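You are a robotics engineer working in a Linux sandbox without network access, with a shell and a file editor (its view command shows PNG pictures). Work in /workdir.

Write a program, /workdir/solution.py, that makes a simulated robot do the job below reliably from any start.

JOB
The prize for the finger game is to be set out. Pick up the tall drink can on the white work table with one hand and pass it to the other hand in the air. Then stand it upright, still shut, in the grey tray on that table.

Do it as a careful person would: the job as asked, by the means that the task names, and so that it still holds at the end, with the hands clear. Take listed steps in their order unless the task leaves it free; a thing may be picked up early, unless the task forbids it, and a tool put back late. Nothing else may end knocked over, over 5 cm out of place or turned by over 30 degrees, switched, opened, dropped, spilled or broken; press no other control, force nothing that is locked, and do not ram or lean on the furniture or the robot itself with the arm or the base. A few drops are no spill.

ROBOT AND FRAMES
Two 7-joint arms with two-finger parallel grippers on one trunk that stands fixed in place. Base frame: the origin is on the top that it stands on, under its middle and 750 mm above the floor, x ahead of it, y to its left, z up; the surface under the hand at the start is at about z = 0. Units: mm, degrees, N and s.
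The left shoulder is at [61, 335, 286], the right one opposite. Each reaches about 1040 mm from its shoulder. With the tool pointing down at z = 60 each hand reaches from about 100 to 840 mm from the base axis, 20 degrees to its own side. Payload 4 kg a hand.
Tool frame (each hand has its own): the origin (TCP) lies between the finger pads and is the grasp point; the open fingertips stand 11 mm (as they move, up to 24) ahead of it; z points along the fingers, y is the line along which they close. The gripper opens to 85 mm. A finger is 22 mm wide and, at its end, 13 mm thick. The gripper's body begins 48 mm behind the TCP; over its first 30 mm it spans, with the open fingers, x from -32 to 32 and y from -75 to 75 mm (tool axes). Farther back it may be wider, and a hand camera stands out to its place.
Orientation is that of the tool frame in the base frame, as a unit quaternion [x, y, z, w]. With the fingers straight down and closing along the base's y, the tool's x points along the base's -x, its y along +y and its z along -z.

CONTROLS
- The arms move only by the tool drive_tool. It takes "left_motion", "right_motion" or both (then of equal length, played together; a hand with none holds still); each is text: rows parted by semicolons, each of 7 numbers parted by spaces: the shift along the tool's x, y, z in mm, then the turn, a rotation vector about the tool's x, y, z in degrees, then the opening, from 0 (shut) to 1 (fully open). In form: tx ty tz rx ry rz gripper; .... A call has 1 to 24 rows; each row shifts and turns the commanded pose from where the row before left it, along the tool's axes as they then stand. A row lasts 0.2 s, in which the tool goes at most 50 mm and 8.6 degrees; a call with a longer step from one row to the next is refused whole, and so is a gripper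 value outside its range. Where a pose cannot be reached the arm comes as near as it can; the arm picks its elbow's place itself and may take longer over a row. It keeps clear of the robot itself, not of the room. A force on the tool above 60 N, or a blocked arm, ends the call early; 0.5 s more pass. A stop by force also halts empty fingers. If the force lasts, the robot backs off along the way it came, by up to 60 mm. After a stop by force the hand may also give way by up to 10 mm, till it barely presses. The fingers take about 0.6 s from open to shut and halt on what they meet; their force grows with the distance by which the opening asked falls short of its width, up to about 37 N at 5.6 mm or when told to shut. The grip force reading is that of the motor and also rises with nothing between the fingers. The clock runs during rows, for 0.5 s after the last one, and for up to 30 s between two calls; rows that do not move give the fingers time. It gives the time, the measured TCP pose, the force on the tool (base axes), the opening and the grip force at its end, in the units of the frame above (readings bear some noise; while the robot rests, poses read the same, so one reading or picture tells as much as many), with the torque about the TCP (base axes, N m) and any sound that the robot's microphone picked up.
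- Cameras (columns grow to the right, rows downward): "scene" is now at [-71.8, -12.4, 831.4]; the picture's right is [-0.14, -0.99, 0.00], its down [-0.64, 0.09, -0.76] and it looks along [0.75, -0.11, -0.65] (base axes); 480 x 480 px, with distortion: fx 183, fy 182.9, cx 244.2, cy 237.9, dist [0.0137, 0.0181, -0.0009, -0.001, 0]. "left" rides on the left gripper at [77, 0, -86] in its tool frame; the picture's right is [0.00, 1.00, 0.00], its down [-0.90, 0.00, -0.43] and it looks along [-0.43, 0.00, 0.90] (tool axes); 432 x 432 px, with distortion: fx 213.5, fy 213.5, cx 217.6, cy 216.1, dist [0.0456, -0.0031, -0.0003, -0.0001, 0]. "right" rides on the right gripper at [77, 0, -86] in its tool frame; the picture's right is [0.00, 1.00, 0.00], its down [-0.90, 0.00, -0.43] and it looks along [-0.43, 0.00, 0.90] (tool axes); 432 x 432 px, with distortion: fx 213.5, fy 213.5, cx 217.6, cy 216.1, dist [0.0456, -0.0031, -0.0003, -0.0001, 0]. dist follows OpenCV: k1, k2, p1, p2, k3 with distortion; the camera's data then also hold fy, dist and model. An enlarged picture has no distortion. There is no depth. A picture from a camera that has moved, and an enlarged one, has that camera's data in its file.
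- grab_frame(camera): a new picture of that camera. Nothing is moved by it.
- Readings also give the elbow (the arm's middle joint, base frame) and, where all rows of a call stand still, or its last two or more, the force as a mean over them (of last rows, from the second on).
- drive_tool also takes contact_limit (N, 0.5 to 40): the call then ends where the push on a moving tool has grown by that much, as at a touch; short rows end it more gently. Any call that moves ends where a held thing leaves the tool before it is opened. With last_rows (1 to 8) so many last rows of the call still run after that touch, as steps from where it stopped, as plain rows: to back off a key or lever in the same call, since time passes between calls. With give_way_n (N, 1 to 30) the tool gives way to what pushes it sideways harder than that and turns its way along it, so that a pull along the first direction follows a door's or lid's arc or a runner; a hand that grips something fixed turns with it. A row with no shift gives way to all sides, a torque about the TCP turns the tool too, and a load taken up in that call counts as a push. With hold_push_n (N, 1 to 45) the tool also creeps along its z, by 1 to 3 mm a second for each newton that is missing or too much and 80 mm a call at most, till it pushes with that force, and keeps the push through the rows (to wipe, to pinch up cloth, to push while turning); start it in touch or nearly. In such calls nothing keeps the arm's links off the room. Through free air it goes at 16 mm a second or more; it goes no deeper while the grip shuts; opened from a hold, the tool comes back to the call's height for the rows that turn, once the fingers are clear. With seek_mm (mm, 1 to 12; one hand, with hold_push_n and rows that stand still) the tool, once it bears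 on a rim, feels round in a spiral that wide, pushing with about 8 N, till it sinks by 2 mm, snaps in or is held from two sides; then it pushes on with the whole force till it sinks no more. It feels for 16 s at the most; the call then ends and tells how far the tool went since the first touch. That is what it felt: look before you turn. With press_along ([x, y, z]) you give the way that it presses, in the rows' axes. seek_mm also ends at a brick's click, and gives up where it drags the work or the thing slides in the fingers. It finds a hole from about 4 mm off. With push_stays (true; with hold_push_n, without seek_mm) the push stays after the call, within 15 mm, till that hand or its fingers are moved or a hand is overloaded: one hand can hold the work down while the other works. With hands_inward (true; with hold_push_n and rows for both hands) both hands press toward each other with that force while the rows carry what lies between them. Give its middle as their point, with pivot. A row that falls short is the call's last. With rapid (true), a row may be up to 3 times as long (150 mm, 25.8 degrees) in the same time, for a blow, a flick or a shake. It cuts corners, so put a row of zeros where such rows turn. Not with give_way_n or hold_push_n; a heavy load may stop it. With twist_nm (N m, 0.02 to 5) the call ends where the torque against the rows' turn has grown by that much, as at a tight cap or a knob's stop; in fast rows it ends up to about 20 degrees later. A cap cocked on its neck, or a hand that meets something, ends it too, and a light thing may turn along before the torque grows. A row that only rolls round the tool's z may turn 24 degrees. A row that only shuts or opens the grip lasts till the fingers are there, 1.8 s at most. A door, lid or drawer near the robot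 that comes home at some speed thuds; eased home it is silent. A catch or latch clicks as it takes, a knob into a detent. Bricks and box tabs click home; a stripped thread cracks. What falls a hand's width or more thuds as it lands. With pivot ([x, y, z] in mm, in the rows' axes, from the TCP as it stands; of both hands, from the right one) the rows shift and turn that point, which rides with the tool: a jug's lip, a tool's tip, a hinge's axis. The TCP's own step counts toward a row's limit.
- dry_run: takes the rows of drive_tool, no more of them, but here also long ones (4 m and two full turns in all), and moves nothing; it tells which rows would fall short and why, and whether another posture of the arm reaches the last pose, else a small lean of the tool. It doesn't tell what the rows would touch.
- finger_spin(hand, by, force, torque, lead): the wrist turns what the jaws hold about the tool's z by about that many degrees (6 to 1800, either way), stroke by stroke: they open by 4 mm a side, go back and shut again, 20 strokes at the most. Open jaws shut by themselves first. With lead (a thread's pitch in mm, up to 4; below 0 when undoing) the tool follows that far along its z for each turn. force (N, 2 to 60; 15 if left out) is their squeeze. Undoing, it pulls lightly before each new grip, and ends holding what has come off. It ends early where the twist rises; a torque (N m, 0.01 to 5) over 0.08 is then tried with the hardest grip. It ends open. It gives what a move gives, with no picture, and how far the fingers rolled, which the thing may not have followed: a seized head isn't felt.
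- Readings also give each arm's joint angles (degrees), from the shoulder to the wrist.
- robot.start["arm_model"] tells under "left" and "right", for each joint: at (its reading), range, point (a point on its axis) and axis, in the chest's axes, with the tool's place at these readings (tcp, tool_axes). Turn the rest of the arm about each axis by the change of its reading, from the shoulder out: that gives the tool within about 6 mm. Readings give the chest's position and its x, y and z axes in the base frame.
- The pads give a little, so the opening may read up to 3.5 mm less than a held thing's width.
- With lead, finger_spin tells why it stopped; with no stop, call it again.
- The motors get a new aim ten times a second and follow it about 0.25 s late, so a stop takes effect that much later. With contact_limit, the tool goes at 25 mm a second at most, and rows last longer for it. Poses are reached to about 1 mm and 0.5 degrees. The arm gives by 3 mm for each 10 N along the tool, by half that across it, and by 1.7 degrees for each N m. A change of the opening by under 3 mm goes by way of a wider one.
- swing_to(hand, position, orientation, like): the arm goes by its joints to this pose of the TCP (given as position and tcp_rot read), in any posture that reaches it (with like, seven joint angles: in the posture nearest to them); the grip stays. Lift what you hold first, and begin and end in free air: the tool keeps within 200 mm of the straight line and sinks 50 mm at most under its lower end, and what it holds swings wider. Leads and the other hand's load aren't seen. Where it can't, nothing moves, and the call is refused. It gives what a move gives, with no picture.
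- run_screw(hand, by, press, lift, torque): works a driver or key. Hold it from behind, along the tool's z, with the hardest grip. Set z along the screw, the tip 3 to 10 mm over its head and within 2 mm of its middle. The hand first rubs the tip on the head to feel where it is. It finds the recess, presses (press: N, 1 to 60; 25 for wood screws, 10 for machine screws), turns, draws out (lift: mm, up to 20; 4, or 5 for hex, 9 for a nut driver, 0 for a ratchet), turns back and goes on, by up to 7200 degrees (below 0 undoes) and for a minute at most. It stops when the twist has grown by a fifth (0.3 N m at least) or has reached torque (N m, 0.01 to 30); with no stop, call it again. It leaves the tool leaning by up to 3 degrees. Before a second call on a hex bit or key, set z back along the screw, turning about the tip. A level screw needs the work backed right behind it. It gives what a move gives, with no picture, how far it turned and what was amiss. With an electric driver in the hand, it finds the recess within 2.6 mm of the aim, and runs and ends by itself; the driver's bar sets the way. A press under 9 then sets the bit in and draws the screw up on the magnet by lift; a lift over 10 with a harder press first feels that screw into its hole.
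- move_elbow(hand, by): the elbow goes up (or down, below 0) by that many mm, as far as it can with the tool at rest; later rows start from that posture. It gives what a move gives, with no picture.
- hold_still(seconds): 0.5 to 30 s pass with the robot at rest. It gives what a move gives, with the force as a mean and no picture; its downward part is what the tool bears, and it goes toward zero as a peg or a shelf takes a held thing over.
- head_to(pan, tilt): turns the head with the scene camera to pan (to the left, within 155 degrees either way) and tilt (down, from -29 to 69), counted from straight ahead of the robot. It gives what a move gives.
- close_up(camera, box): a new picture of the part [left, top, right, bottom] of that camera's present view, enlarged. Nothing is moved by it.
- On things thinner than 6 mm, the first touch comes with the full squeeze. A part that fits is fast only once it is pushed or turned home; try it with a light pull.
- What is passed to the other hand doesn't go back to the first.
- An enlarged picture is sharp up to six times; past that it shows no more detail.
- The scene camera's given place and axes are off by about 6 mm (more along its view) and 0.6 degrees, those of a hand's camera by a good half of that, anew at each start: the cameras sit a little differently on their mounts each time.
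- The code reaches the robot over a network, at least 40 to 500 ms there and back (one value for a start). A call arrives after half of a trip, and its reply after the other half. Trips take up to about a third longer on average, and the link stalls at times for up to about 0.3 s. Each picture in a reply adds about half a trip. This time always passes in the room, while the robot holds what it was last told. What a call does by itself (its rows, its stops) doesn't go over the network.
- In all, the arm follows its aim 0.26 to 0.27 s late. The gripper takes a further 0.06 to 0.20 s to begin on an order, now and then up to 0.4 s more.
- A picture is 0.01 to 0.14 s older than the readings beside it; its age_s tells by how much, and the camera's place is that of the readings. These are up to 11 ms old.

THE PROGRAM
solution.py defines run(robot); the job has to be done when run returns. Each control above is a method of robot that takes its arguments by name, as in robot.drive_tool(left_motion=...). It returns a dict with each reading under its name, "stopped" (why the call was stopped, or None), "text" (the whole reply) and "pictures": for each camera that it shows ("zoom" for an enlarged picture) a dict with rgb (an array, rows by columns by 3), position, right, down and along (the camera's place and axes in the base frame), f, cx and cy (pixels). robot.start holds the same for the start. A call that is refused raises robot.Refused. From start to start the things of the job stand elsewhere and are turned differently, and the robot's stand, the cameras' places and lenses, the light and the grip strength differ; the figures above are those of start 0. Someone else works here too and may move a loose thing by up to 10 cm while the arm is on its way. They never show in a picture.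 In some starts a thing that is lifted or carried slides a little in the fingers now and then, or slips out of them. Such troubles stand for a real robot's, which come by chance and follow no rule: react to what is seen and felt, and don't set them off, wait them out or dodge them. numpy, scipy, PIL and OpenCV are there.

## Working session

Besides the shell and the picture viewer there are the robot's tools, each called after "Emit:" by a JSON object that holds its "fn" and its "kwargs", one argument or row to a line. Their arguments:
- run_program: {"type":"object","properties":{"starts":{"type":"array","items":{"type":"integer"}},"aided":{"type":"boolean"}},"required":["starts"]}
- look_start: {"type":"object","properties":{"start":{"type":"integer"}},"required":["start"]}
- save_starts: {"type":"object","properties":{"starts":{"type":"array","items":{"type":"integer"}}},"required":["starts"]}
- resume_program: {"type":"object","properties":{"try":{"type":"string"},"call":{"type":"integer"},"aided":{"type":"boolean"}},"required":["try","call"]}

Start 0 reads:
time: 0.0
left_position: [439.1, 136.3, 256.5]
left_tcp_rot: [0.0, 1.0, 0.0, 0.0]
left_wrist_force: [0.2, 0.4, -0.6]
left_wrist_torque: [-0.02, -0.02, -0.01]
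left_opening: 85.0
left_gripper_force: 0.0
left_joint angles: [6.3, 21.3, -28.8, 92.7, 10.8, 68.8, 142.7]
left_elbow: [210.2, 320.3, 679.2]
right_position: [501.8, -208.3, 277.8]
right_tcp_rot: [0.0, 1.0, 0.0, 0.0]
right_wrist_force: [-0.4, -0.1, 0.1]
right_wrist_torque: [-0.01, 0.03, -0.01]
right_opening: 85.5
right_gripper_force: 0.0
right_joint angles: [-17.2, 31.1, -53.6, 83.3, 25.1, 78.2, 142.5]
right_elbow: [259.8, -399.0, 647.9]
chest position: [0.1, -0.0, 285.8]
chest axes: [[1.0, -0.0002, 0.0], [0.0002, 1.0, 0.0], [0.0, 0.0, 1.0]]
head pan, tilt: [-8.0, 40.6]
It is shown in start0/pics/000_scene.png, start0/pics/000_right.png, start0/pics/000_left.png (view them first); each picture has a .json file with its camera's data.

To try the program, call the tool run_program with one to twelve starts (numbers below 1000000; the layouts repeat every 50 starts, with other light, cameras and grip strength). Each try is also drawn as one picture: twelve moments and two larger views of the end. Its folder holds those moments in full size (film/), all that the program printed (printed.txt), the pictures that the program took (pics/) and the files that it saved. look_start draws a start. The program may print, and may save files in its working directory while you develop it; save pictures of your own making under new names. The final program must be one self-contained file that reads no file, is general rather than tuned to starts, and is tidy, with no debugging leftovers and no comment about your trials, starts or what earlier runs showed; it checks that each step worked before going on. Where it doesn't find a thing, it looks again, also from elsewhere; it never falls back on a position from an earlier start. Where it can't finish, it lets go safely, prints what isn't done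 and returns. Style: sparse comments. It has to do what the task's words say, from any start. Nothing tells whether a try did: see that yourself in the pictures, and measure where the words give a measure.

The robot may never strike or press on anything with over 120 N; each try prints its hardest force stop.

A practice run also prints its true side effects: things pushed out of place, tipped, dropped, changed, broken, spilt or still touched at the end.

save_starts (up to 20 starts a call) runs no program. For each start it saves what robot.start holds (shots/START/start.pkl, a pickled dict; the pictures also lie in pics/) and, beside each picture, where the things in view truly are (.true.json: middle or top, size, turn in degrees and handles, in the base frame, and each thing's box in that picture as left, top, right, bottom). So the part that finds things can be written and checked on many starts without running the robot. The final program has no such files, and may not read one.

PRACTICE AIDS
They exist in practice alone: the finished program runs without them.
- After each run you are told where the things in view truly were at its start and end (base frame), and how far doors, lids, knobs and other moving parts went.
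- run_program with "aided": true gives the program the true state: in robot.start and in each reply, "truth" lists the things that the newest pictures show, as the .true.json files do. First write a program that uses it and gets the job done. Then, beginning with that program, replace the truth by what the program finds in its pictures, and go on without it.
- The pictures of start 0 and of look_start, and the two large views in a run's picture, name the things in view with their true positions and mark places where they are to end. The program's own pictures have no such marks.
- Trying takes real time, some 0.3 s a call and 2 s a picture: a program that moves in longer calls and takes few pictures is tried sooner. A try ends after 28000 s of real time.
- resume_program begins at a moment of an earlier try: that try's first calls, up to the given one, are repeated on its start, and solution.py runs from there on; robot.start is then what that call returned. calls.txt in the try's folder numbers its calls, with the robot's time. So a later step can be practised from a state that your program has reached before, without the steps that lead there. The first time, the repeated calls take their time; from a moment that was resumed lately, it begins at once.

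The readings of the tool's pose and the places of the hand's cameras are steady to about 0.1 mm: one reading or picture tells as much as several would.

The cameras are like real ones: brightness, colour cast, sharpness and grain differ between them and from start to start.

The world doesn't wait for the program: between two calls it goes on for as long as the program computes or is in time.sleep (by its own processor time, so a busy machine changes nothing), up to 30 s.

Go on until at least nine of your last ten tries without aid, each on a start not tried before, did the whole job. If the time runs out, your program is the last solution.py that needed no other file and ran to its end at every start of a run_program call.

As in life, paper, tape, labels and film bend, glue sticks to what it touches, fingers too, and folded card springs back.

```bash
cd /workdir; ls -laR . | head -50; cat start0/pics/*.json; nproc; python3 -V
```

```text
.:
total 16
drwxr-xr-x  4 agent agent 4096 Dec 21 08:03 .
drwxr-xr-x 22 root  root  4096 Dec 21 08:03 ..
drwxr-xr-x  2 agent agent 4096 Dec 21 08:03 pics
drwxr-xr-x  3 agent agent 4096 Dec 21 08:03 start0

./pics:
total 8
drwxr-xr-x 2 agent agent 4096 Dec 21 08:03 .
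drwxr-xr-x 4 agent agent 4096 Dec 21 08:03 ..

./start0:
total 12
drwxr-xr-x 3 agent agent 4096 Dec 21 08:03 .
drwxr-xr-x 4 agent agent 4096 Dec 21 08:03 ..
drwxr-xr-x 2 agent agent 4096 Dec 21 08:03 pics

./start0/pics:
total 744
drwxr-xr-x 2 agent agent   4096 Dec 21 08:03 .
drwxr-xr-x 3 agent agent   4096 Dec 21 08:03 ..
-rw-r--r-- 1 agent agent    271 Jan  1  1970 000_left.json
-rw-r--r-- 1 agent agent 210704 Jan  1  1970 000_left.png
-rw-r--r-- 1 agent agent    273 Jan  1  1970 000_right.json
-rw-r--r-- 1 agent agent 231326 Jan  1  1970 000_right.png
-rw-r--r-- 1 agent agent    274 Jan  1  1970 000_scene.json
-rw-r--r-- 1 agent agent 291855 Jan  1  1970 000_scene.png
{"position": [362.0, 136.4, 343.0], "right": [0.0002, 1.0, 0.0009], "down": [0.9022, -0.0005, 0.4314], "along": [0.4314, 0.0007, -0.9022], "f": 213.5, "cx": 217.6, "cy": 216.1, "fy": 213.5, "dist": [0.0456, -0.0031, -0.0003, -0.0001, 0], "model": "radial", "age_s": 0.05}{"position": [425.5, -208.4, 364.5], "right": [0.0006, 1.0, 0.0008], "down": [0.9021, -0.0009, 0.4315], "along": [0.4315, 0.0006, -0.9021], "f": 213.5, "cx": 217.6, "cy": 216.1, "fy": 213.5, "dist": [0.0456, -0.0031, -0.0003, -0.0001, 0], "model": "radial", "age_s": 0.044}{"position": [-71.8, -12.4, 831.4], "right": [-0.1394, -0.9902, 0.0], "down": [-0.6438, 0.0906, -0.7598], "along": [0.7524, -0.1059, -0.6502], "f": 183.0, "cx": 244.2, "cy": 237.9, "fy": 182.9, "dist": [0.0137, 0.0181, -0.0009, -0.001, 0], "model": "radial", "age_s": 0.037}2
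Python 3.13.15
```

View /workdir/start0/pics/000_scene.png

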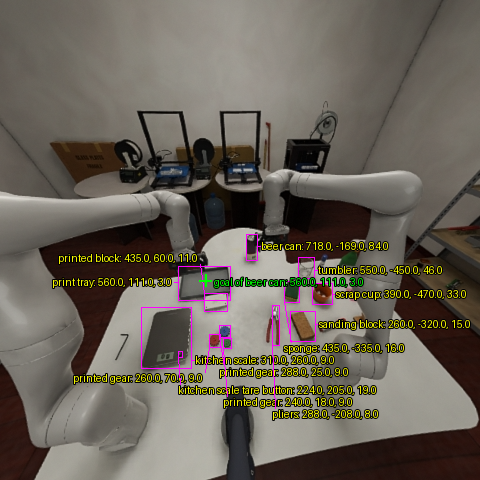

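View /workdir/start0/pics/000_left.png

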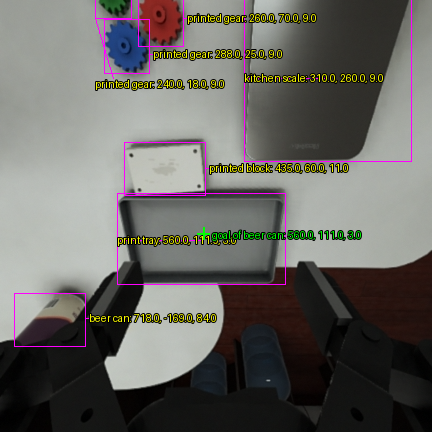

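View /workdir/start0/pics/000_right.png

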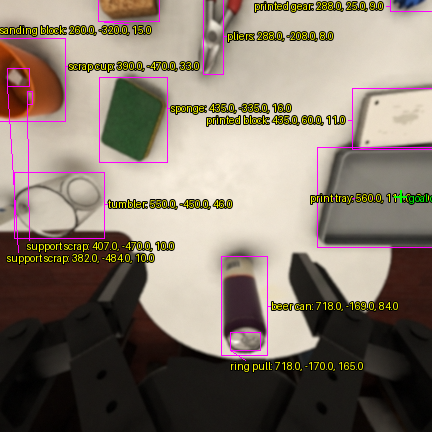

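Emit:
{"fn": "save_starts", "kwargs": {
  "starts": [0,1,2,3,4,5,6,7,8,9,10,11,12,13,14,15,16,17,18,19]
}}

```text
shots/0: start.pkl, pics/000_scene.true.json, pics/000_right.true.json, pics/000_left.true.json
shots/1: start.pkl, pics/000_scene.true.json, pics/000_right.true.json, pics/000_left.true.json
shots/2: start.pkl, pics/000_scene.true.json, pics/000_right.true.json, pics/000_left.true.json
shots/3: start.pkl, pics/000_scene.true.json, pics/000_right.true.json, pics/000_left.true.json
shots/4: start.pkl, pics/000_scene.true.json, pics/000_right.true.json, pics/000_left.true.json
shots/5: start.pkl, pics/000_scene.true.json, pics/000_right.true.json, pics/000_left.true.json
shots/6: start.pkl, pics/000_scene.true.json, pics/000_right.true.json, pics/000_left.true.json
shots/7: start.pkl, pics/000_scene.true.json, pics/000_right.true.json, pics/000_left.true.json
shots/8: start.pkl, pics/000_scene.true.json, pics/000_right.true.json, pics/000_left.true.json
shots/9: start.pkl, pics/000_scene.true.json, pics/000_right.true.json, pics/000_left.true.json
shots/10: start.pkl, pics/000_scene.true.json, pics/000_right.true.json, pics/000_left.true.json
shots/11: start.pkl, pics/000_scene.true.json, pics/000_right.true.json, pics/000_left.true.json
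shots/12: start.pkl, pics/000_scene.true.json, pics/000_right.true.json, pics/000_left.true.json
shots/13: start.pkl, pics/000_scene.true.json, pics/000_right.true.json, pics/000_left.true.json
shots/14: start.pkl, pics/000_scene.true.json, pics/000_right.true.json, pics/000_left.true.json
shots/15: start.pkl, pics/000_scene.true.json, pics/000_right.true.json, pics/000_left.true.json
shots/16: start.pkl, pics/000_scene.true.json, pics/000_right.true.json, pics/000_left.true.json
shots/17: start.pkl, pics/000_scene.true.json, pics/000_right.true.json, pics/000_left.true.json
shots/18: start.pkl, pics/000_scene.true.json, pics/000_right.true.json, pics/000_left.true.json
shots/19: start.pkl, pics/000_scene.true.json, pics/000_right.true.json, pics/000_left.true.json
```

Emit:
{"fn": "look_start", "kwargs": {
  "start": 1
}}

```text
time: 0.0
left_position: [434.3, 150.9, 262.9]
left_tcp_rot: [0.0, 1.0, 0.0, 0.0]
left_wrist_force: [-0.2, -0.8, -0.3]
left_wrist_torque: [-0.01, -0.01, 0.02]
left_opening: 85.3
left_gripper_force: 0.0
left_joint angles: [-2.7, 21.5, -39.2, 93.7, 14.3, 69.9, 140.5]
left_elbow: [208.7, 344.1, 680.7]
right_position: [461.6, -286.9, 229.4]
right_tcp_rot: [0.0, 1.0, 0.0, 0.0]
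right_wrist_force: [0.0, 0.4, -0.9]
right_wrist_torque: [0.01, -0.02, -0.02]
right_opening: 85.1
right_gripper_force: 0.1
right_joint angles: [-31.6, 26.8, -54.1, 99.3, 23.5, 66.1, 150.6]
right_elbow: [212.0, -437.0, 661.6]
chest position: [-0.0, -0.1, 285.8]
chest axes: [[1.0, 0.0, 0.0], [0.0, 1.0, 0.0], [0.0, 0.0, 1.0]]
head pan, tilt: [2.8, 53.3]
pictures: runs/002_start1/pics/000_scene.png, runs/002_start1/pics/000_right.png, runs/002_start1/pics/000_left.png
```

Emit:
{"fn": "save_starts", "kwargs": {
  "starts": [20,21,22,23,24,25,26,27,28,29]
}}

```text
shots/20: start.pkl, pics/000_scene.true.json, pics/000_right.true.json, pics/000_left.true.json
shots/21: start.pkl, pics/000_scene.true.json, pics/000_right.true.json, pics/000_left.true.json
shots/22: start.pkl, pics/000_scene.true.json, pics/000_right.true.json, pics/000_left.true.json
shots/23: start.pkl, pics/000_scene.true.json, pics/000_right.true.json, pics/000_left.true.json
shots/24: start.pkl, pics/000_scene.true.json, pics/000_right.true.json, pics/000_left.true.json
shots/25: start.pkl, pics/000_scene.true.json, pics/000_right.true.json, pics/000_left.true.json
shots/26: start.pkl, pics/000_scene.true.json, pics/000_right.true.json, pics/000_left.true.json
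shots/27: start.pkl, pics/000_scene.true.json, pics/000_right.true.json, pics/000_left.true.json
shots/28: start.pkl, pics/000_scene.true.json, pics/000_right.true.json, pics/000_left.true.json
shots/29: start.pkl, pics/000_scene.true.json, pics/000_right.true.json, pics/000_left.true.json
```

```bash
cd /workdir; cat shots/0/pics/000_scene.true.json; echo; python3 -c "
import pickle
s=pickle.load(open('shots/0/start.pkl','rb'))
for k,v in s.items():
    if k=='pictures':
        for c,p in v.items(): print(c,{a:(b.shape if a=='rgb' else b) for a,b in p.items()})
    else: print(k,repr(v))
"; ls shots/0/pics; pip list 2>/dev/null
```

```text
{"time_s": 0.0, "things": [{"name": "beer can", "centre": [718.0, -169.0, 84.0], "size": [66.0, 64.0, 168.0], "yaw": 156.0, "tilt": 0, "foot_top_z": [0.0, 168.0], "box": [246, 234, 257, 260]}, {"name": "print tray", "top": [560.0, 111.0, 3.0], "size": [244.0, 154.0], "yaw": -90.0, "box": [178, 266, 230, 300]}, {"name": "ring pull", "centre": [718.0, -170.0, 165.0], "size": [20.0, 42.0, 4.0], "yaw": 156.0, "tilt": 0, "foot_top_z": [163.0, 167.0]}, {"name": "printed block", "centre": [435.0, 60.0, 11.0], "size": [110.0, 70.0, 22.0], "yaw": -86.0, "tilt": 0, "foot_top_z": [0.0, 22.0], "box": [204, 293, 227, 311]}, {"name": "sponge", "centre": [435.0, -335.0, 16.0], "corners": [[489.0, -330.0, 3.0], [409.0, -288.0, 3.0], [381.0, -341.0, 17.0], [460.0, -383.0, 29.0]], "top_z": 32.0, "box": [284, 281, 299, 302]}, {"name": "kitchen scale", "centre": [310.0, 260.0, 9.0], "size": [170.0, 220.0, 18.0], "yaw": -90.0, "tilt": 0, "foot_top_z": [0.0, 18.0], "box": [141, 307, 191, 368]}, {"name": "printed gear", "centre": [288.0, 25.0, 9.0], "size": [48.0, 47.0, 18.0], "yaw": -73.0, "tilt": 0, "foot_top_z": [0.0, 18.0], "box": [219, 325, 230, 337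]}, {"name": "printed gear", "centre": [260.0, 70.0, 9.0], "size": [48.0, 47.0, 18.0], "yaw": -90.0, "tilt": 0, "foot_top_z": [0.0, 18.0], "box": [209, 334, 220, 347]}, {"name": "kitchen scale tare button", "centre": [224.0, 205.0, 19.0], "handles": [[224.0, 205.0, 21.0]], "moves": "slides", "axis": [0.0, 0.0, -1.0], "now": -0.0, "shut_open": [0.0, 2.0], "box": [178, 351, 182, 357]}, {"name": "printed gear", "centre": [240.0, 18.0, 9.0], "size": [36.0, 35.0, 18.0], "yaw": -56.0, "tilt": 0, "foot_top_z": [0.0, 18.0], "box": [223, 338, 231, 348]}, {"name": "tumbler", "centre": [550.0, -450.0, 46.0], "size": [80.0, 78.0, 92.0], "yaw": -90.0, "tilt": 0, "foot_top_z": [0.0, 92.0], "box": [298, 257, 314, 278]}, {"name": "pliers", "centre": [288.0, -208.0, 8.0], "size": [173.0, 40.0, 16.0], "yaw": -20.0, "tilt": 1, "foot_top_z": [-2.0, 17.0], "handles": [[253.0, -187.0, 7.0]], "box": [272, 305, 279, 345]}, {"name": "sanding block", "centre": [260.0, -320.0, 15.0], "size": [110.0, 62.0, 30.0], "yaw": 5.0, "tilt": 0, "foot_top_z": [0.0, 30.0], "box": [290, 311, 315, 341]}, {"name": "scrap cup", "centre": [390.0, -470.0, 33.0], "size": [84.0, 82.0, 65.0], "yaw": -90.0, "tilt": 0, "foot_top_z": [0.0, 65.0], "box": [312, 283, 332, 304]}, {"name": "support scrap", "centre": [407.0, -470.0, 10.0], "size": [18.0, 14.0, 12.0], "yaw": -10.0, "tilt": 0, "foot_top_z": [4.0, 16.0]}, {"name": "support scrap", "centre": [382.0, -484.0, 10.0], "size": [18.0, 14.0, 12.0], "yaw": -50.0, "tilt": 0, "foot_top_z": [4.0, 16.0]}]}
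stopped None
text 'time: 0.0\nleft_position: [439.1, 136.3, 256.5]\nleft_tcp_rot: [0.0, 1.0, 0.0, 0.0]\nleft_wrist_force: [0.2, 0.4, -0.6]\nleft_wrist_torque: [-0.02, -0.02, -0.01]\nleft_opening: 85.0\nleft_gripper_force: 0.0\nleft_joint angles: [6.3, 21.3, -28.8, 92.7, 10.8, 68.8, 142.7]\nleft_elbow: [210.2, 320.3, 679.2]\nright_position: [501.8, -208.3, 277.8]\nright_tcp_rot: [0.0, 1.0, 0.0, 0.0]\nright_wrist_force: [-0.4, -0.1, 0.1]\nright_wrist_torque: [-0.01, 0.03, -0.01]\nright_opening: 85.5\nright_gripper_force: 0.0\nright_joint angles: [-17.2, 31.1, -53.6, 83.3, 25.1, 78.2, 142.5]\nright_elbow: [259.8, -399.0, 647.9]\nchest position: [0.1, -0.0, 285.8]\nchest axes: [[1.0, -0.0002, 0.0], [0.0002, 1.0, 0.0], [0.0, 0.0, 1.0]]\nhead pan, tilt: [-8.0, 40.6]'
time 0.0
left_position [439.1, 136.3, 256.5]
left_tcp_rot [0.0, 1.0, 0.0, 0.0]
left_wrist_force [0.2, 0.4, -0.6]
left_wrist_torque [-0.02, -0.02, -0.01]
left_opening 85.0
left_gripper_force 0.0
left_joint angles [6.3, 21.3, -28.8, 92.7, 10.8, 68.8, 142.7]
left_elbow [210.2, 320.3, 679.2]
right_position [501.8, -208.3, 277.8]
right_tcp_rot [0.0, 1.0, 0.0, 0.0]
right_wrist_force [-0.4, -0.1, 0.1]
right_wrist_torque [-0.01, 0.03, -0.01]
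right_opening 85.5
right_gripper_force 0.0
right_joint angles [-17.2, 31.1, -53.6, 83.3, 25.1, 78.2, 142.5]
right_elbow [259.8, -399.0, 647.9]
chest position [0.1, -0.0, 285.8]
chest axes [[1.0, -0.0002, 0.0], [0.0002, 1.0, 0.0], [0.0, 0.0, 1.0]]
head pan, tilt [-8.0, 40.6]
scene {'position': array([-71.8, -12.4, 831.4]), 'right': array([-0.1394, -0.9902,  0.    ]), 'down': array([-0.6438,  0.0906, -0.7598]), 'along': array([ 0.7524, -0.1059, -0.6502]), 'f': 183.0, 'cx': 244.2, 'cy': 237.9, 'fy': 182.9, 'dist': array([ 0.0137,  0.0181, -0.0009, -0.001 ,  0.    ]), 'model': 'radial', 'age_s': 0.037, 'rgb': (480, 480, 3)}
right {'position': array([ 425.5, -208.4,  364.5]), 'right': array([6.e-04, 1.e+00, 8.e-04]), 'down': array([ 9.021e-01, -9.000e-04,  4.315e-01]), 'along': array([ 4.315e-01,  6.000e-04, -9.021e-01]), 'f': 213.5, 'cx': 217.6, 'cy': 216.1, 'fy': 213.5, 'dist': array([ 0.0456, -0.0031, -0.0003, -0.0001,  0.    ]), 'model': 'radial', 'age_s': 0.044, 'rgb': (432, 432, 3)}
left {'position': array([362. , 136.4, 343. ]), 'right': array([2.e-04, 1.e+00, 9.e-04]), 'down': array([ 9.022e-01, -5.000e-04,  4.314e-01]), 'along': array([ 4.314e-01,  7.000e-04, -9.022e-01]), 'f': 213.5, 'cx': 217.6, 'cy': 216.1, 'fy': 213.5, 'dist': array([ 0.0456, -0.0031, -0.0003, -0.0001,  0.    ]), 'model': 'radial', 'age_s': 0.05, 'rgb': (432, 432, 3)}
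arm_model {'left': {'at': [6.3, 21.31, -28.76, 92.7, 10.81, 68.77, 142.67], 'range': [[-175.0, 175.0], [-126.0, 126.0], [-175.0, 175.0], [2.0, 145.0], [-175.0, 175.0], [-117.0, 117.0], [-175.0, 175.0]], 'point': [[60.0, 330.0, -128.3], [60.6, 335.3, 0.0], [137.3, 333.3, 196.0], [209.8, 319.6, 393.1], [360.8, 196.6, 318.8], [439.2, 136.5, 280.4], [439.1, 136.4, 113.0]], 'axis': [[0.0, 0.0, -1.0], [0.1098, 0.994, 0.0], [0.3612, -0.0399, 0.9316], [0.5418, 0.8221, -0.1749], [0.7411, -0.5654, -0.3621], [0.6066, 0.795, 0.0], [0.0, 0.0, -1.0]], 'slides': [False, False, False, False, False, False, False], 'tcp': [439.1, 136.4, -29.1], 'tool_axes': [[-1.0, 0.0002, 0.0], [0.0002, 1.0, 0.0], [0.0, 0.0, -1.0]]}, 'right': {'at': [-17.22, 31.09, -53.57, 83.26, 25.11, 78.23, 142.51], 'range': [[-175.0, 175.0], [-126.0, 126.0], [-175.0, 175.0], [2.0, 145.0], [-175.0, 175.0], [-117.0, 117.0], [-175.0, 175.0]], 'point': [[60.0, -330.0, -128.3], [58.4, -335.1, 0.0], [160.3, -373.4, 180.2], [261.0, -400.6, 363.0], [419.8, -271.6, 323.1], [502.0, -208.3, 301.5], [501.9, -208.2, 134.1]], 'axis': [[0.0, 0.0, 1.0], [0.2961, 0.9552, 0.0], [-0.4932, 0.1529, -0.8564], [-0.4823, 0.7712, 0.4154], [-0.7769, -0.5957, 0.204], [-0.6085, 0.7936, 0.0001], [0.0001, 0.0, 1.0]], 'slides': [False, False, False, False, False, False, False], 'tcp': [501.9, -208.2, -8.0], 'tool_axes': [[-1.0, 0.0002, 0.0001], [0.0002, 1.0, 0.0], [-0.0001, 0.0, -1.0]]}}
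000_left.json
000_left.png
000_left.true.json
000_right.json
000_right.png
000_right.true.json
000_scene.json
000_scene.png
000_scene.true.json
```

```bash
cd /workdir; cat > tools_list.py <<'E'
import json,pickle,glob,sys
import numpy as np
for i in range(50):
    try: s=pickle.load(open(f'shots/{i}/start.pkl','rb'))
    except: continue
    T={}
    for c in ('scene','left','right'):
        for t in json.load(open(f'shots/{i}/pics/000_{c}.true.json'))['things']:
            T[(t['name'],tuple(t.get('centre',t.get('top'))))]=t
    can=[t for t in T.values() if 'can' in t['name'].split()]
    tr=[t for t in T.values() if 'tray' in t['name']]
    print(i,[(t['name'],t['centre'],t['size']) for t in can],[(t['name'],t.get('top'),t['size'],t['yaw']) for t in tr], s['left_position'],s['right_position'],s['head pan, tilt'], s['chest position'][2])
    print('     ',sorted(set(t['name'] for t in T.values())))
E
python3 tools_list.py
python3 - <<'E'
from PIL import Image
import pickle
for k in range(2):
    im=Image.new('RGB',(480*4,480*3))
    for j in range(12):
        s=pickle.load(open(f'/workdir/shots/{k*12+j}/start.pkl','rb'))
        im.paste(Image.fromarray(s['pictures']['scene']['rgb']),(480*(j%4),480*(j//4)))
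    im.save(f'/workdir/pics/m{k}.png')
E
```

```text
0 [('beer can', [718.0, -169.0, 84.0], [66.0, 64.0, 168.0])] [('print tray', [560.0, 111.0, 3.0], [244.0, 154.0], -90.0)] [439.1, 136.3, 256.5] [501.8, -208.3, 277.8] [-8.0, 40.6] 285.8
      ['beer can', 'kitchen scale', 'kitchen scale tare button', 'pliers', 'print tray', 'printed block', 'printed gear', 'ring pull', 'sanding block', 'scrap cup', 'sponge', 'support scrap', 'tumbler']
1 [('beer can', [657.0, -213.0, 84.0], [66.0, 64.0, 168.0])] [('print tray', [588.0, 27.0, 3.0], [244.0, 154.0], 10.0)] [434.3, 150.9, 262.9] [461.6, -286.9, 229.4] [2.8, 53.3] 285.8
      ['beer can', 'glue stick', 'kitchen scale', 'pliers', 'print tray', 'printed block', 'printed gear', 'ring pull', 'sanding block', 'scrap cup', 'sponge', 'support scrap', 'tumbler']
2 [('beer can', [733.0, -11.0, 84.0], [66.0, 64.0, 168.0])] [('print tray', [560.0, 161.0, 3.0], [244.0, 154.0], -90.0)] [472.8, 268.1, 261.9] [499.3, -215.3, 289.9] [1.8, 40.6] 285.8
      ['beer can', 'kitchen scale', 'kitchen scale tare button', 'pliers', 'print tray', 'printed block', 'printed gear', 'ring pull', 'sanding block', 'scrap cup', 'sponge', 'support scrap', 'tumbler']
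3 [('beer can', [743.0, -289.0, 84.0], [66.0, 64.0, 168.0])] [('print tray', [510.0, 111.0, 3.0], [244.0, 154.0], -90.0)] [603.5, 93.4, 274.1] [515.9, -384.5, 285.7] [0.6, 40.5] 285.7
      ['bed cleaner bottle', 'bed cleaner bottle trigger', 'beer can', 'glue stick', 'marker pen', 'pliers', 'print tray', 'printed block', 'ring pull', 'sanding block', 'scrap cup', 'sponge', 'support scrap', 'tumbler']
4 [('beer can', [688.0, -12.0, 84.0], [66.0, 64.0, 168.0])] [('print tray', [510.0, 111.0, 3.0], [244.0, 154.0], -90.0)] [490.3, 233.9, 271.9] [437.2, -142.5, 268.2] [16.1, 51.9] 285.7
      ['beer can', 'hex key', 'kitchen scale', 'pliers', 'print tray', 'printed block', 'printed gear', 'ring pull', 'sanding block', 'scrap cup', 'sponge', 'tumbler']
5 [('beer can', [704.0, -120.0, 84.0], [66.0, 64.0, 168.0])] [('print tray', [510.0, 111.0, 3.0], [244.0, 154.0], -90.0)] [423.1, 179.9, 309.1] [491.5, -232.7, 285.8] [6.6, 54.8] 285.8
      ['beer can', 'glue stick', 'kitchen scale', 'kitchen scale tare button', 'pliers', 'print tray', 'printed block', 'printed gear', 'ring pull', 'sanding block', 'scrap cup', 'sponge', 'support scrap', 'tumbler']
6 [('beer can', [642.0, -195.0, 84.0], [66.0, 64.0, 168.0])] [('print tray', [569.0, 80.0, 3.0], [244.0, 154.0], 76.0)] [451.1, 89.1, 240.3] [467.8, -277.3, 276.4] [-0.4, 43.9] 285.8
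      ['bed cleaner bottle', 'beer can', 'glue stick', 'print tray', 'printed block', 'printed gear', 'ring pull', 'sanding block', 'scrap cup', 'sponge', 'support scrap', 'tumbler']
7 [('beer can', [874.0, -177.0, 84.0], [66.0, 64.0, 168.0])] [('print tray', [510.0, 161.0, 3.0], [244.0, 154.0], -90.0)] [445.4, 114.3, 239.1] [544.0, -304.7, 249.4] [7.3, 43.1] 285.8
      ['bed cleaner bottle', 'bed cleaner bottle trigger', 'beer can', 'glue stick', 'kitchen scale', 'marker pen', 'pliers', 'print tray', 'printed block', 'printed gear', 'sanding block', 'scrap cup', 'sponge', 'tumbler']
8 [('beer can', [863.0, -114.0, 84.0], [66.0, 64.0, 168.0])] [('print tray', [510.0, 161.0, 3.0], [244.0, 154.0], -90.0)] [421.9, 183.4, 317.7] [518.4, -163.0, 238.7] [5.1, 46.2] 285.7
      ['beer can', 'glue stick', 'kitchen scale', 'kitchen scale tare button', 'pliers', 'print tray', 'printed block', 'printed gear', 'sanding block', 'scrap cup', 'sponge', 'tumbler']
9 [('beer can', [681.0, -41.0, 84.0], [66.0, 64.0, 168.0])] [('print tray', [510.0, 161.0, 3.0], [244.0, 154.0], -90.0)] [519.3, 297.8, 272.5] [446.4, -110.1, 267.5] [9.4, 55.5] 285.6
      ['beer can', 'hex key', 'kitchen scale', 'kitchen scale tare button', 'pliers', 'print tray', 'printed block', 'printed gear', 'ring pull', 'sanding block', 'scrap cup', 'sponge', 'tumbler']
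10 [('beer can', [653.0, -268.0, 84.0], [66.0, 64.0, 168.0])] [('print tray', [510.0, 161.0, 3.0], [244.0, 154.0], -90.0)] [535.4, 92.5, 266.6] [491.5, -232.1, 300.1] [-4.9, 43.2] 285.6
      ['beer can', 'glue stick', 'pliers', 'print tray', 'printed block', 'printed gear', 'ring pull', 'sanding block', 'scrap cup', 'sponge', 'support scrap', 'tumbler']
11 [('beer can', [640.0, -201.0, 84.0], [66.0, 64.0, 168.0])] [('print tray', [510.0, 111.0, 3.0], [244.0, 154.0], -90.0)] [434.4, 150.6, 322.6] [472.3, -268.9, 247.8] [-7.6, 49.2] 285.6
      ['beer can', 'glue stick', 'kitchen scale', 'pliers', 'print tray', 'printed block', 'printed gear', 'ring pull', 'sanding block', 'scrap cup', 'sponge', 'support scrap', 'tumbler']
12 [('beer can', [643.0, -230.0, 84.0], [66.0, 64.0, 168.0])] [('print tray', [510.0, 111.0, 3.0], [244.0, 154.0], -90.0)] [366.6, 84.1, 327.3] [448.5, -307.2, 253.0] [-12.6, 53.4] 285.8
      ['beer can', 'glue stick', 'pliers', 'print tray', 'printed block', 'printed gear', 'ring pull', 'sanding block', 'scrap cup', 'sponge', 'support scrap', 'tumbler']
13 [('beer can', [706.0, -132.0, 84.0], [66.0, 64.0, 168.0])] [('print tray', [510.0, 161.0, 3.0], [244.0, 154.0], -90.0)] [434.1, 151.6, 303.9] [428.1, -167.6, 279.2] [12.6, 56.5] 285.8
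      ['beer can', 'kitchen scale', 'marker pen', 'pliers', 'print tray', 'printed block', 'printed gear', 'ring pull', 'sanding block', 'scrap cup', 'sponge', 'support scrap', 'tumbler']
14 [('beer can', [805.0, -183.0, 84.0], [66.0, 64.0, 168.0])] [('print tray', [532.0, 0.0, 3.0], [244.0, 154.0], 92.0)] [447.2, 107.2, 262.2] [482.0, -251.2, 329.4] [-17.7, 39.7] 285.8
      ['beer can', 'glue stick', 'kitchen scale', 'kitchen scale tare button', 'print tray', 'printed block', 'printed gear', 'ring pull', 'scrap cup', 'sponge', 'support scrap', 'tumbler']
15 [('beer can', [718.0, -26.0, 84.0], [66.0, 64.0, 168.0])] [('print tray', [560.0, 211.0, 3.0], [244.0, 154.0], -90.0)] [466.8, 279.0, 320.7] [448.2, -103.4, 310.0] [19.0, 54.0] 285.9
      ['beer can', 'kitchen scale', 'kitchen scale tare button', 'pliers', 'print tray', 'printed block', 'printed gear', 'ring pull', 'sanding block', 'scrap cup', 'sponge', 'support scrap', 'tumbler']
16 [('beer can', [790.0, 35.0, 84.0], [66.0, 64.0, 168.0])] [('print tray', [587.0, 105.0, 3.0], [244.0, 154.0], -123.0)] [459.0, 290.8, 333.2] [511.1, -184.1, 238.7] [9.9, 44.1] 285.7
      ['beer can', 'glue stick', 'kitchen scale', 'kitchen scale tare button', 'pliers', 'print tray', 'printed block', 'printed gear', 'ring pull', 'sanding block', 'scrap cup', 'sponge', 'support scrap', 'tumbler']
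17 [('beer can', [789.0, -196.0, 84.0], [66.0, 64.0, 168.0])] [('print tray', [510.0, 161.0, 3.0], [244.0, 154.0], -90.0)] [436.4, 144.7, 242.6] [468.4, -276.6, 308.3] [10.9, 49.6] 286.1
      ['beer can', 'glue stick', 'kitchen scale', 'print tray', 'printed block', 'printed gear', 'ring pull', 'sanding block', 'scrap cup', 'sponge', 'support scrap', 'tumbler']
18 [('beer can', [893.0, -166.0, 84.0], [66.0, 64.0, 168.0])] [('print tray', [588.0, 85.0, 3.0], [244.0, 154.0], 97.0)] [432.1, 157.0, 316.0] [493.1, -228.8, 276.6] [-9.6, 40.4] 285.7
      ['beer can', 'kitchen scale', 'kitchen scale tare button', 'pliers', 'print tray', 'printed block', 'printed gear', 'sanding block', 'scrap cup', 'sponge', 'support scrap', 'tumbler']
19 [('beer can', [792.0, -66.0, 84.0], [66.0, 64.0, 168.0])] [('print tray', [560.0, 161.0, 3.0], [244.0, 154.0], -90.0)] [503.9, 203.2, 241.0] [432.9, -155.8, 269.2] [10.0, 51.4] 285.9
      ['beer can', 'hex key', 'kitchen scale', 'marker pen', 'pliers', 'print tray', 'printed block', 'printed gear', 'sanding block', 'scrap cup', 'sponge', 'support scrap', 'tumbler']
20 [('beer can', [783.0, 63.0, 84.0], [66.0, 64.0, 168.0])] [('print tray', [593.0, 126.0, 3.0], [244.0, 154.0], 87.0)] [495.1, 224.4, 228.5] [439.4, -135.6, 315.8] [8.3, 44.1] 285.9
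      ['beer can', 'kitchen scale', 'kitchen scale tare button', 'pliers', 'print tray', 'printed block', 'printed gear', 'ring pull', 'sanding block', 'scrap cup', 'sponge', 'support scrap', 'tumbler']
21 [('beer can', [871.0, -83.0, 84.0], [66.0, 64.0, 168.0])] [('print tray', [510.0, 111.0, 3.0], [244.0, 154.0], -90.0)] [481.8, 251.3, 289.6] [423.6, -179.4, 261.5] [-1.5, 53.5] 285.8
      ['beer can', 'hex key', 'kitchen scale', 'kitchen scale tare button', 'marker pen', 'pliers', 'print tray', 'printed block', 'printed gear', 'sanding block', 'scrap cup', 'sponge', 'tumbler']
22 [('beer can', [826.0, 9.0, 84.0], [66.0, 64.0, 168.0])] [('print tray', [510.0, 161.0, 3.0], [244.0, 154.0], -90.0)] [454.9, 297.7, 274.9] [502.7, -206.5, 290.5] [7.4, 40.4] 285.7
      ['beer can', 'glue stick', 'hex key', 'kitchen scale', 'kitchen scale tare button', 'pliers', 'print tray', 'printed block', 'printed gear', 'sanding block', 'scrap cup', 'sponge', 'support scrap', 'tumbler']
23 [('beer can', [727.0, 53.0, 84.0], [66.0, 64.0, 168.0])] [('print tray', [510.0, 211.0, 3.0], [244.0, 154.0], -90.0)] [566.2, 409.0, 250.2] [443.6, -121.0, 235.1] [14.1, 51.6] 285.7
      ['beer can', 'glue stick', 'kitchen scale', 'marker pen', 'pliers', 'print tray', 'printed block', 'printed gear', 'ring pull', 'sanding block', 'scrap cup', 'sponge', 'support scrap', 'tumbler']
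24 [('beer can', [601.0, -274.0, 84.0], [66.0, 64.0, 168.0])] [('print tray', [510.0, 161.0, 3.0], [244.0, 154.0], -90.0)] [445.1, 115.7, 284.4] [462.2, -285.3, 237.5] [-2.2, 46.6] 285.7
      ['beer can', 'glue stick', 'marker pen', 'pliers', 'print tray', 'printed block', 'printed gear', 'ring pull', 'sanding block', 'scrap cup', 'sponge', 'support scrap', 'tumbler']
25 [('beer can', [665.0, -267.0, 84.0], [66.0, 64.0, 168.0])] [('print tray', [510.0, 111.0, 3.0], [244.0, 154.0], -90.0)] [536.2, 88.8, 237.5] [448.7, -306.7, 274.5] [-7.3, 46.0] 286.0
      ['beer can', 'glue stick', 'kitchen scale', 'marker pen', 'pliers', 'print tray', 'printed block', 'printed gear', 'ring pull', 'sanding block', 'scrap cup', 'sponge', 'support scrap', 'tumbler']
26 [('beer can', [867.0, -50.0, 84.0], [66.0, 64.0, 168.0])] [('print tray', [545.0, 89.0, 3.0], [244.0, 154.0], 92.0)] [436.6, 145.3, 292.9] [498.5, -216.9, 301.5] [-0.3, 45.3] 285.6
      ['beer can', 'glue stick', 'kitchen scale', 'kitchen scale tare button', 'pliers', 'print tray', 'printed block', 'printed gear', 'scrap cup', 'sponge', 'support scrap', 'tumbler']
27 [('beer can', [826.0, 37.0, 84.0], [66.0, 64.0, 168.0])] [('print tray', [560.0, 161.0, 3.0], [244.0, 154.0], -90.0)] [418.1, 191.5, 324.3] [432.4, -157.8, 266.2] [20.0, 48.3] 285.8
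      ['beer can', 'kitchen scale', 'kitchen scale tare button', 'marker pen', 'pliers', 'print tray', 'printed block', 'printed gear', 'sanding block', 'scrap cup', 'sponge', 'support scrap', 'tumbler']
28 [('beer can', [703.0, -132.0, 84.0], [66.0, 64.0, 168.0])] [('print tray', [510.0, 161.0, 3.0], [244.0, 154.0], -90.0)] [487.8, 239.9, 265.3] [548.7, -210.6, 224.9] [4.1, 50.8] 286.0
      ['beer can', 'glue stick', 'kitchen scale', 'kitchen scale tare button', 'pliers', 'print tray', 'printed block', 'printed gear', 'ring pull', 'sanding block', 'scrap cup', 'sponge', 'support scrap', 'tumbler']
29 [('beer can', [762.0, -83.0, 84.0], [66.0, 64.0, 168.0])] [('print tray', [510.0, 161.0, 3.0], [244.0, 154.0], -90.0)] [426.5, 171.7, 328.7] [499.1, -215.5, 287.7] [-4.4, 44.3] 285.9
      ['beer can', 'glue stick', 'kitchen scale', 'pliers', 'print tray', 'printed block', 'printed gear', 'ring pull', 'sanding block', 'scrap cup', 'sponge', 'support scrap', 'tumbler']
```

View /workdir/pics/m0.png

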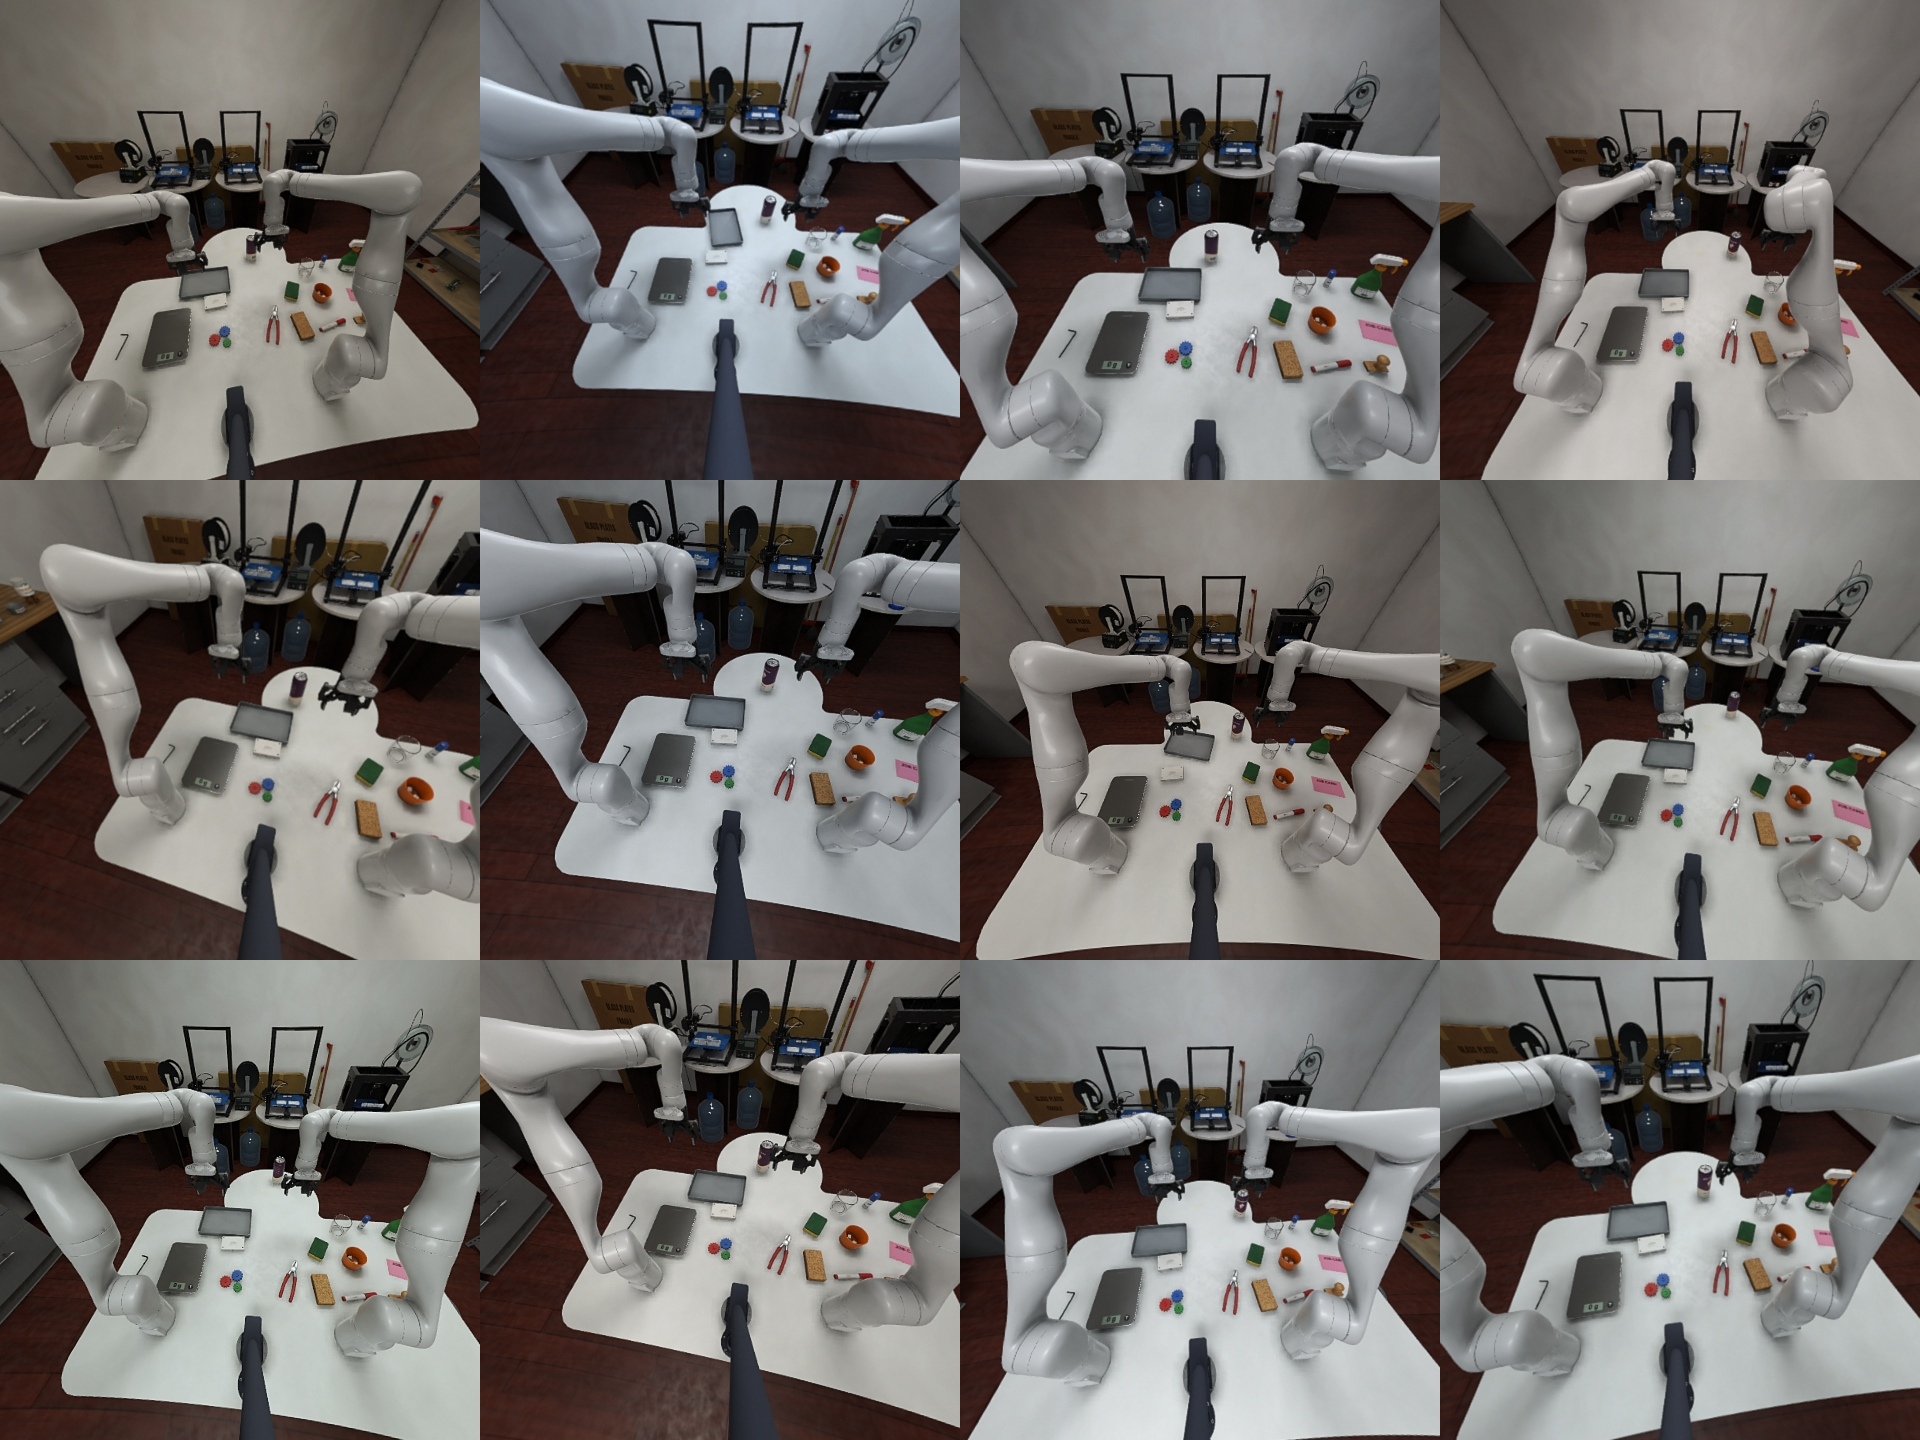

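```bash
cd /workdir; python3 - <<'E'
from PIL import Image
import pickle
im=Image.new('RGB',(432*4,432*3))
for j in range(6):
    s=pickle.load(open(f'/workdir/shots/{j*2+1}/start.pkl','rb'))
    for q,c in enumerate(('left','right')):
        n=2*j+q
        im.paste(Image.fromarray(s['pictures'][c]['rgb']),(432*(n%4),432*(n//4)))
im.save(f'/workdir/pics/h0.png')
for i in range(30):
    s=pickle.load(open(f'/workdir/shots/{i}/start.pkl','rb'))
    p=s['pictures']
    print(i,p['scene']['f'],p['scene']['position'],p['left']['f'],p['right']['f'],p['left']['position']-s['left_position'],p['right']['position']-s['right_position'],p['left']['along'],p['left']['dist'][:2],p['scene']['dist'][:2])
E
```

```text
0 183.0 [-71.8 -12.4 831.4] 213.5 213.5 [-77.1   0.1  86.5] [-76.3  -0.1  86.7] [ 4.314e-01  7.000e-04 -9.022e-01] [ 0.0456 -0.0031] [0.0137 0.0181]
1 181.5 [-82.7   3.8 812.9] 213.5 213.5 [-77.   -0.1  86.3] [-76.6   0.   86.5] [ 0.4298  0.0014 -0.9029] [ 0.0456 -0.0031] [0.0137 0.0181]
2 228.1 [-71.    2.8 831.4] 213.5 213.5 [-77.   -0.6  86.3] [-76.6   0.1  86.3] [ 4.297e-01 -7.000e-04 -9.030e-01] [ 0.0456 -0.0031] [0.0137 0.0181]
3 180.4 [-70.9   0.9 831.5] 213.5 213.5 [-76.6   0.   86.4] [-77.3   0.   86.5] [ 4.304e-01 -8.000e-04 -9.027e-01] [ 0.0456 -0.0031] [0.0137 0.0181]
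4 222.4 [-84.3  21.9 814.8] 213.5 213.5 [-76.8  -0.3  86.3] [-76.7   0.3  86.5] [ 4.308e-01 -7.000e-04 -9.025e-01] [ 0.0456 -0.0031] [0.0137 0.0181]
5 218.0 [-84.8   8.8 810.8] 213.5 213.5 [-76.7  -0.2  86.4] [-76.7   0.2  86.5] [ 4.310e-01  6.000e-04 -9.024e-01] [ 0.0456 -0.0031] [0.0137 0.0181]
6 180.6 [-7.310e+01 -5.000e-01  8.258e+02] 213.5 213.5 [-77.1   0.   86.4] [-76.6   0.   86.6] [ 4.303e-01  8.000e-04 -9.027e-01] [ 0.0456 -0.0031] [0.0137 0.0181]
7 188.6 [-73.7  11.  827.6] 213.5 213.5 [-77.    0.4  86.7] [-77.4  -0.1  86.6] [ 4.308e-01 -6.000e-04 -9.024e-01] [ 0.0456 -0.0031] [0.0137 0.0181]
8 192.2 [-75.9   7.5 823. ] 213.5 213.5 [-76.9   0.3  86.2] [-77.3  -0.1  86.3] [ 0.4296 -0.0014 -0.903 ] [ 0.0456 -0.0031] [0.0137 0.0181]
9 206.9 [-86.1  12.2 809.9] 213.5 213.5 [-76.7   0.3  86.1] [-77.1   0.2  86.7] [ 4.313e-01 -8.000e-04 -9.022e-01] [ 0.0456 -0.0031] [0.0137 0.0181]
10 193.3 [-73.3  -7.4 827.4] 213.5 213.5 [-76.9  -0.3  86.2] [-76.5   0.3  86.6] [ 4.288e-01 -5.000e-04 -9.034e-01] [ 0.0456 -0.0031] [0.0137 0.0181]
11 221.1 [-79.2 -10.8 818.6] 213.5 213.5 [-77.2  -0.3  86.2] [-76.3  -0.1  87.1] [ 4.302e-01  5.000e-04 -9.027e-01] [ 0.0456 -0.0031] [0.0137 0.0181]
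12 181.4 [-84.6 -16.9 812.8] 213.5 213.5 [-76.6   0.   86.6] [-77.    0.5  86.2] [ 0.4311 -0.0017 -0.9023] [ 0.0456 -0.0031] [0.0137 0.0181]
13 201.7 [-88.   16.1 808.6] 213.5 213.5 [-76.9   0.2  86.4] [-76.4  -0.3  86.7] [ 4.303e-01  7.000e-04 -9.027e-01] [ 0.0456 -0.0031] [0.0137 0.0181]
14 189.1 [-74.6 -27.3 832.8] 213.5 213.5 [-76.6   0.6  86.2] [-78.1  -0.1  85.9] [ 4.308e-01 -7.000e-04 -9.025e-01] [ 0.0456 -0.0031] [0.0137 0.0181]
15 239.9 [-87.6  24.8 811.9] 213.5 213.5 [-76.9  -0.5  86.4] [-76.8   0.2  86.7] [ 4.309e-01 -3.000e-04 -9.024e-01] [ 0.0456 -0.0031] [0.0137 0.0181]
16 210.8 [-75.   14.9 826. ] 213.5 213.5 [-76.7  -0.3  86.3] [-76.4   0.4  86.6] [ 0.4295 -0.     -0.9031] [ 0.0456 -0.0031] [0.0137 0.0181]
17 195.6 [-80.4  15.4 817.9] 213.5 213.5 [-77.1   0.   86. ] [-76.6   0.3  86.3] [ 0.4309 -0.0012 -0.9024] [ 0.0456 -0.0031] [0.0137 0.0181]
18 220.6 [-72.  -14.8 831.7] 213.5 213.5 [-77.   -0.1  85.9] [-76.6   0.   86.4] [ 4.295e-01  2.000e-04 -9.031e-01] [ 0.0456 -0.0031] [0.0137 0.0181]
19 215.9 [-81.8  13.8 815.6] 213.5 213.5 [-76.6  -0.2  86.4] [-77.1   0.6  86.6] [ 4.313e-01 -6.000e-04 -9.022e-01] [ 0.0456 -0.0031] [0.0137 0.0181]
20 216.7 [-74.8  12.5 826. ] 213.5 213.5 [-76.7   0.2  86.3] [-77.2   0.2  86.6] [ 0.4317 -0.     -0.902 ] [ 0.0456 -0.0031] [0.0137 0.0181]
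21 230.0 [-82.9  -2.  812.6] 213.5 213.5 [-76.9  -0.2  86.1] [-76.7   0.5  86.3] [ 4.302e-01  8.000e-04 -9.027e-01] [ 0.0456 -0.0031] [0.0137 0.0181]
22 201.3 [-71.6  11.5 831.7] 213.5 213.5 [-77.4   0.3  86.4] [-76.7  -0.2  86.4] [ 4.316e-01  3.000e-04 -9.020e-01] [ 0.0456 -0.0031] [0.0137 0.0181]
23 208.8 [-83.3  19.3 815.2] 213.5 213.5 [-76.6  -0.2  86.5] [-76.7   0.5  86.7] [ 4.312e-01 -4.000e-04 -9.023e-01] [ 0.0456 -0.0031] [0.0137 0.0181]
24 181.7 [-76.   -3.2 822.4] 213.5 213.5 [-76.6   0.2  86.2] [-77.2  -0.3  86.6] [ 0.4303  0.001  -0.9026] [ 0.0456 -0.0031] [0.0137 0.0181]
25 180.4 [-76.1 -10.8 823.3] 213.5 213.5 [-76.3   0.4  86.4] [-77.2   0.2  86.5] [ 4.298e-01 -6.000e-04 -9.029e-01] [ 0.0456 -0.0031] [0.0137 0.0181]
26 246.6 [-7.480e+01 -4.000e-01  8.242e+02] 213.5 213.5 [-77.2  -0.2  86.3] [-76.6   0.3  86.5] [ 4.292e-01 -5.000e-04 -9.032e-01] [ 0.0456 -0.0031] [0.0137 0.0181]
27 214.1 [-82.6  28.2 819.9] 213.5 213.5 [-76.9  -0.3  86.1] [-76.8   0.4  86.5] [ 0.4314 -0.0014 -0.9021] [ 0.0456 -0.0031] [0.0137 0.0181]
28 232.8 [-80.3   5.7 816.2] 213.5 213.5 [-77.1  -0.5  86.2] [-76.5  -0.2  86.5] [ 4.304e-01  1.000e-04 -9.026e-01] [ 0.0456 -0.0031] [0.0137 0.0181]
29 218.4 [-74.2  -6.7 825.8] 213.5 213.5 [-76.8   0.4  86.2] [-77.1  -0.5  86.7] [ 4.306e-01  4.000e-04 -9.026e-01] [ 0.0456 -0.0031] [0.0137 0.0181]
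```

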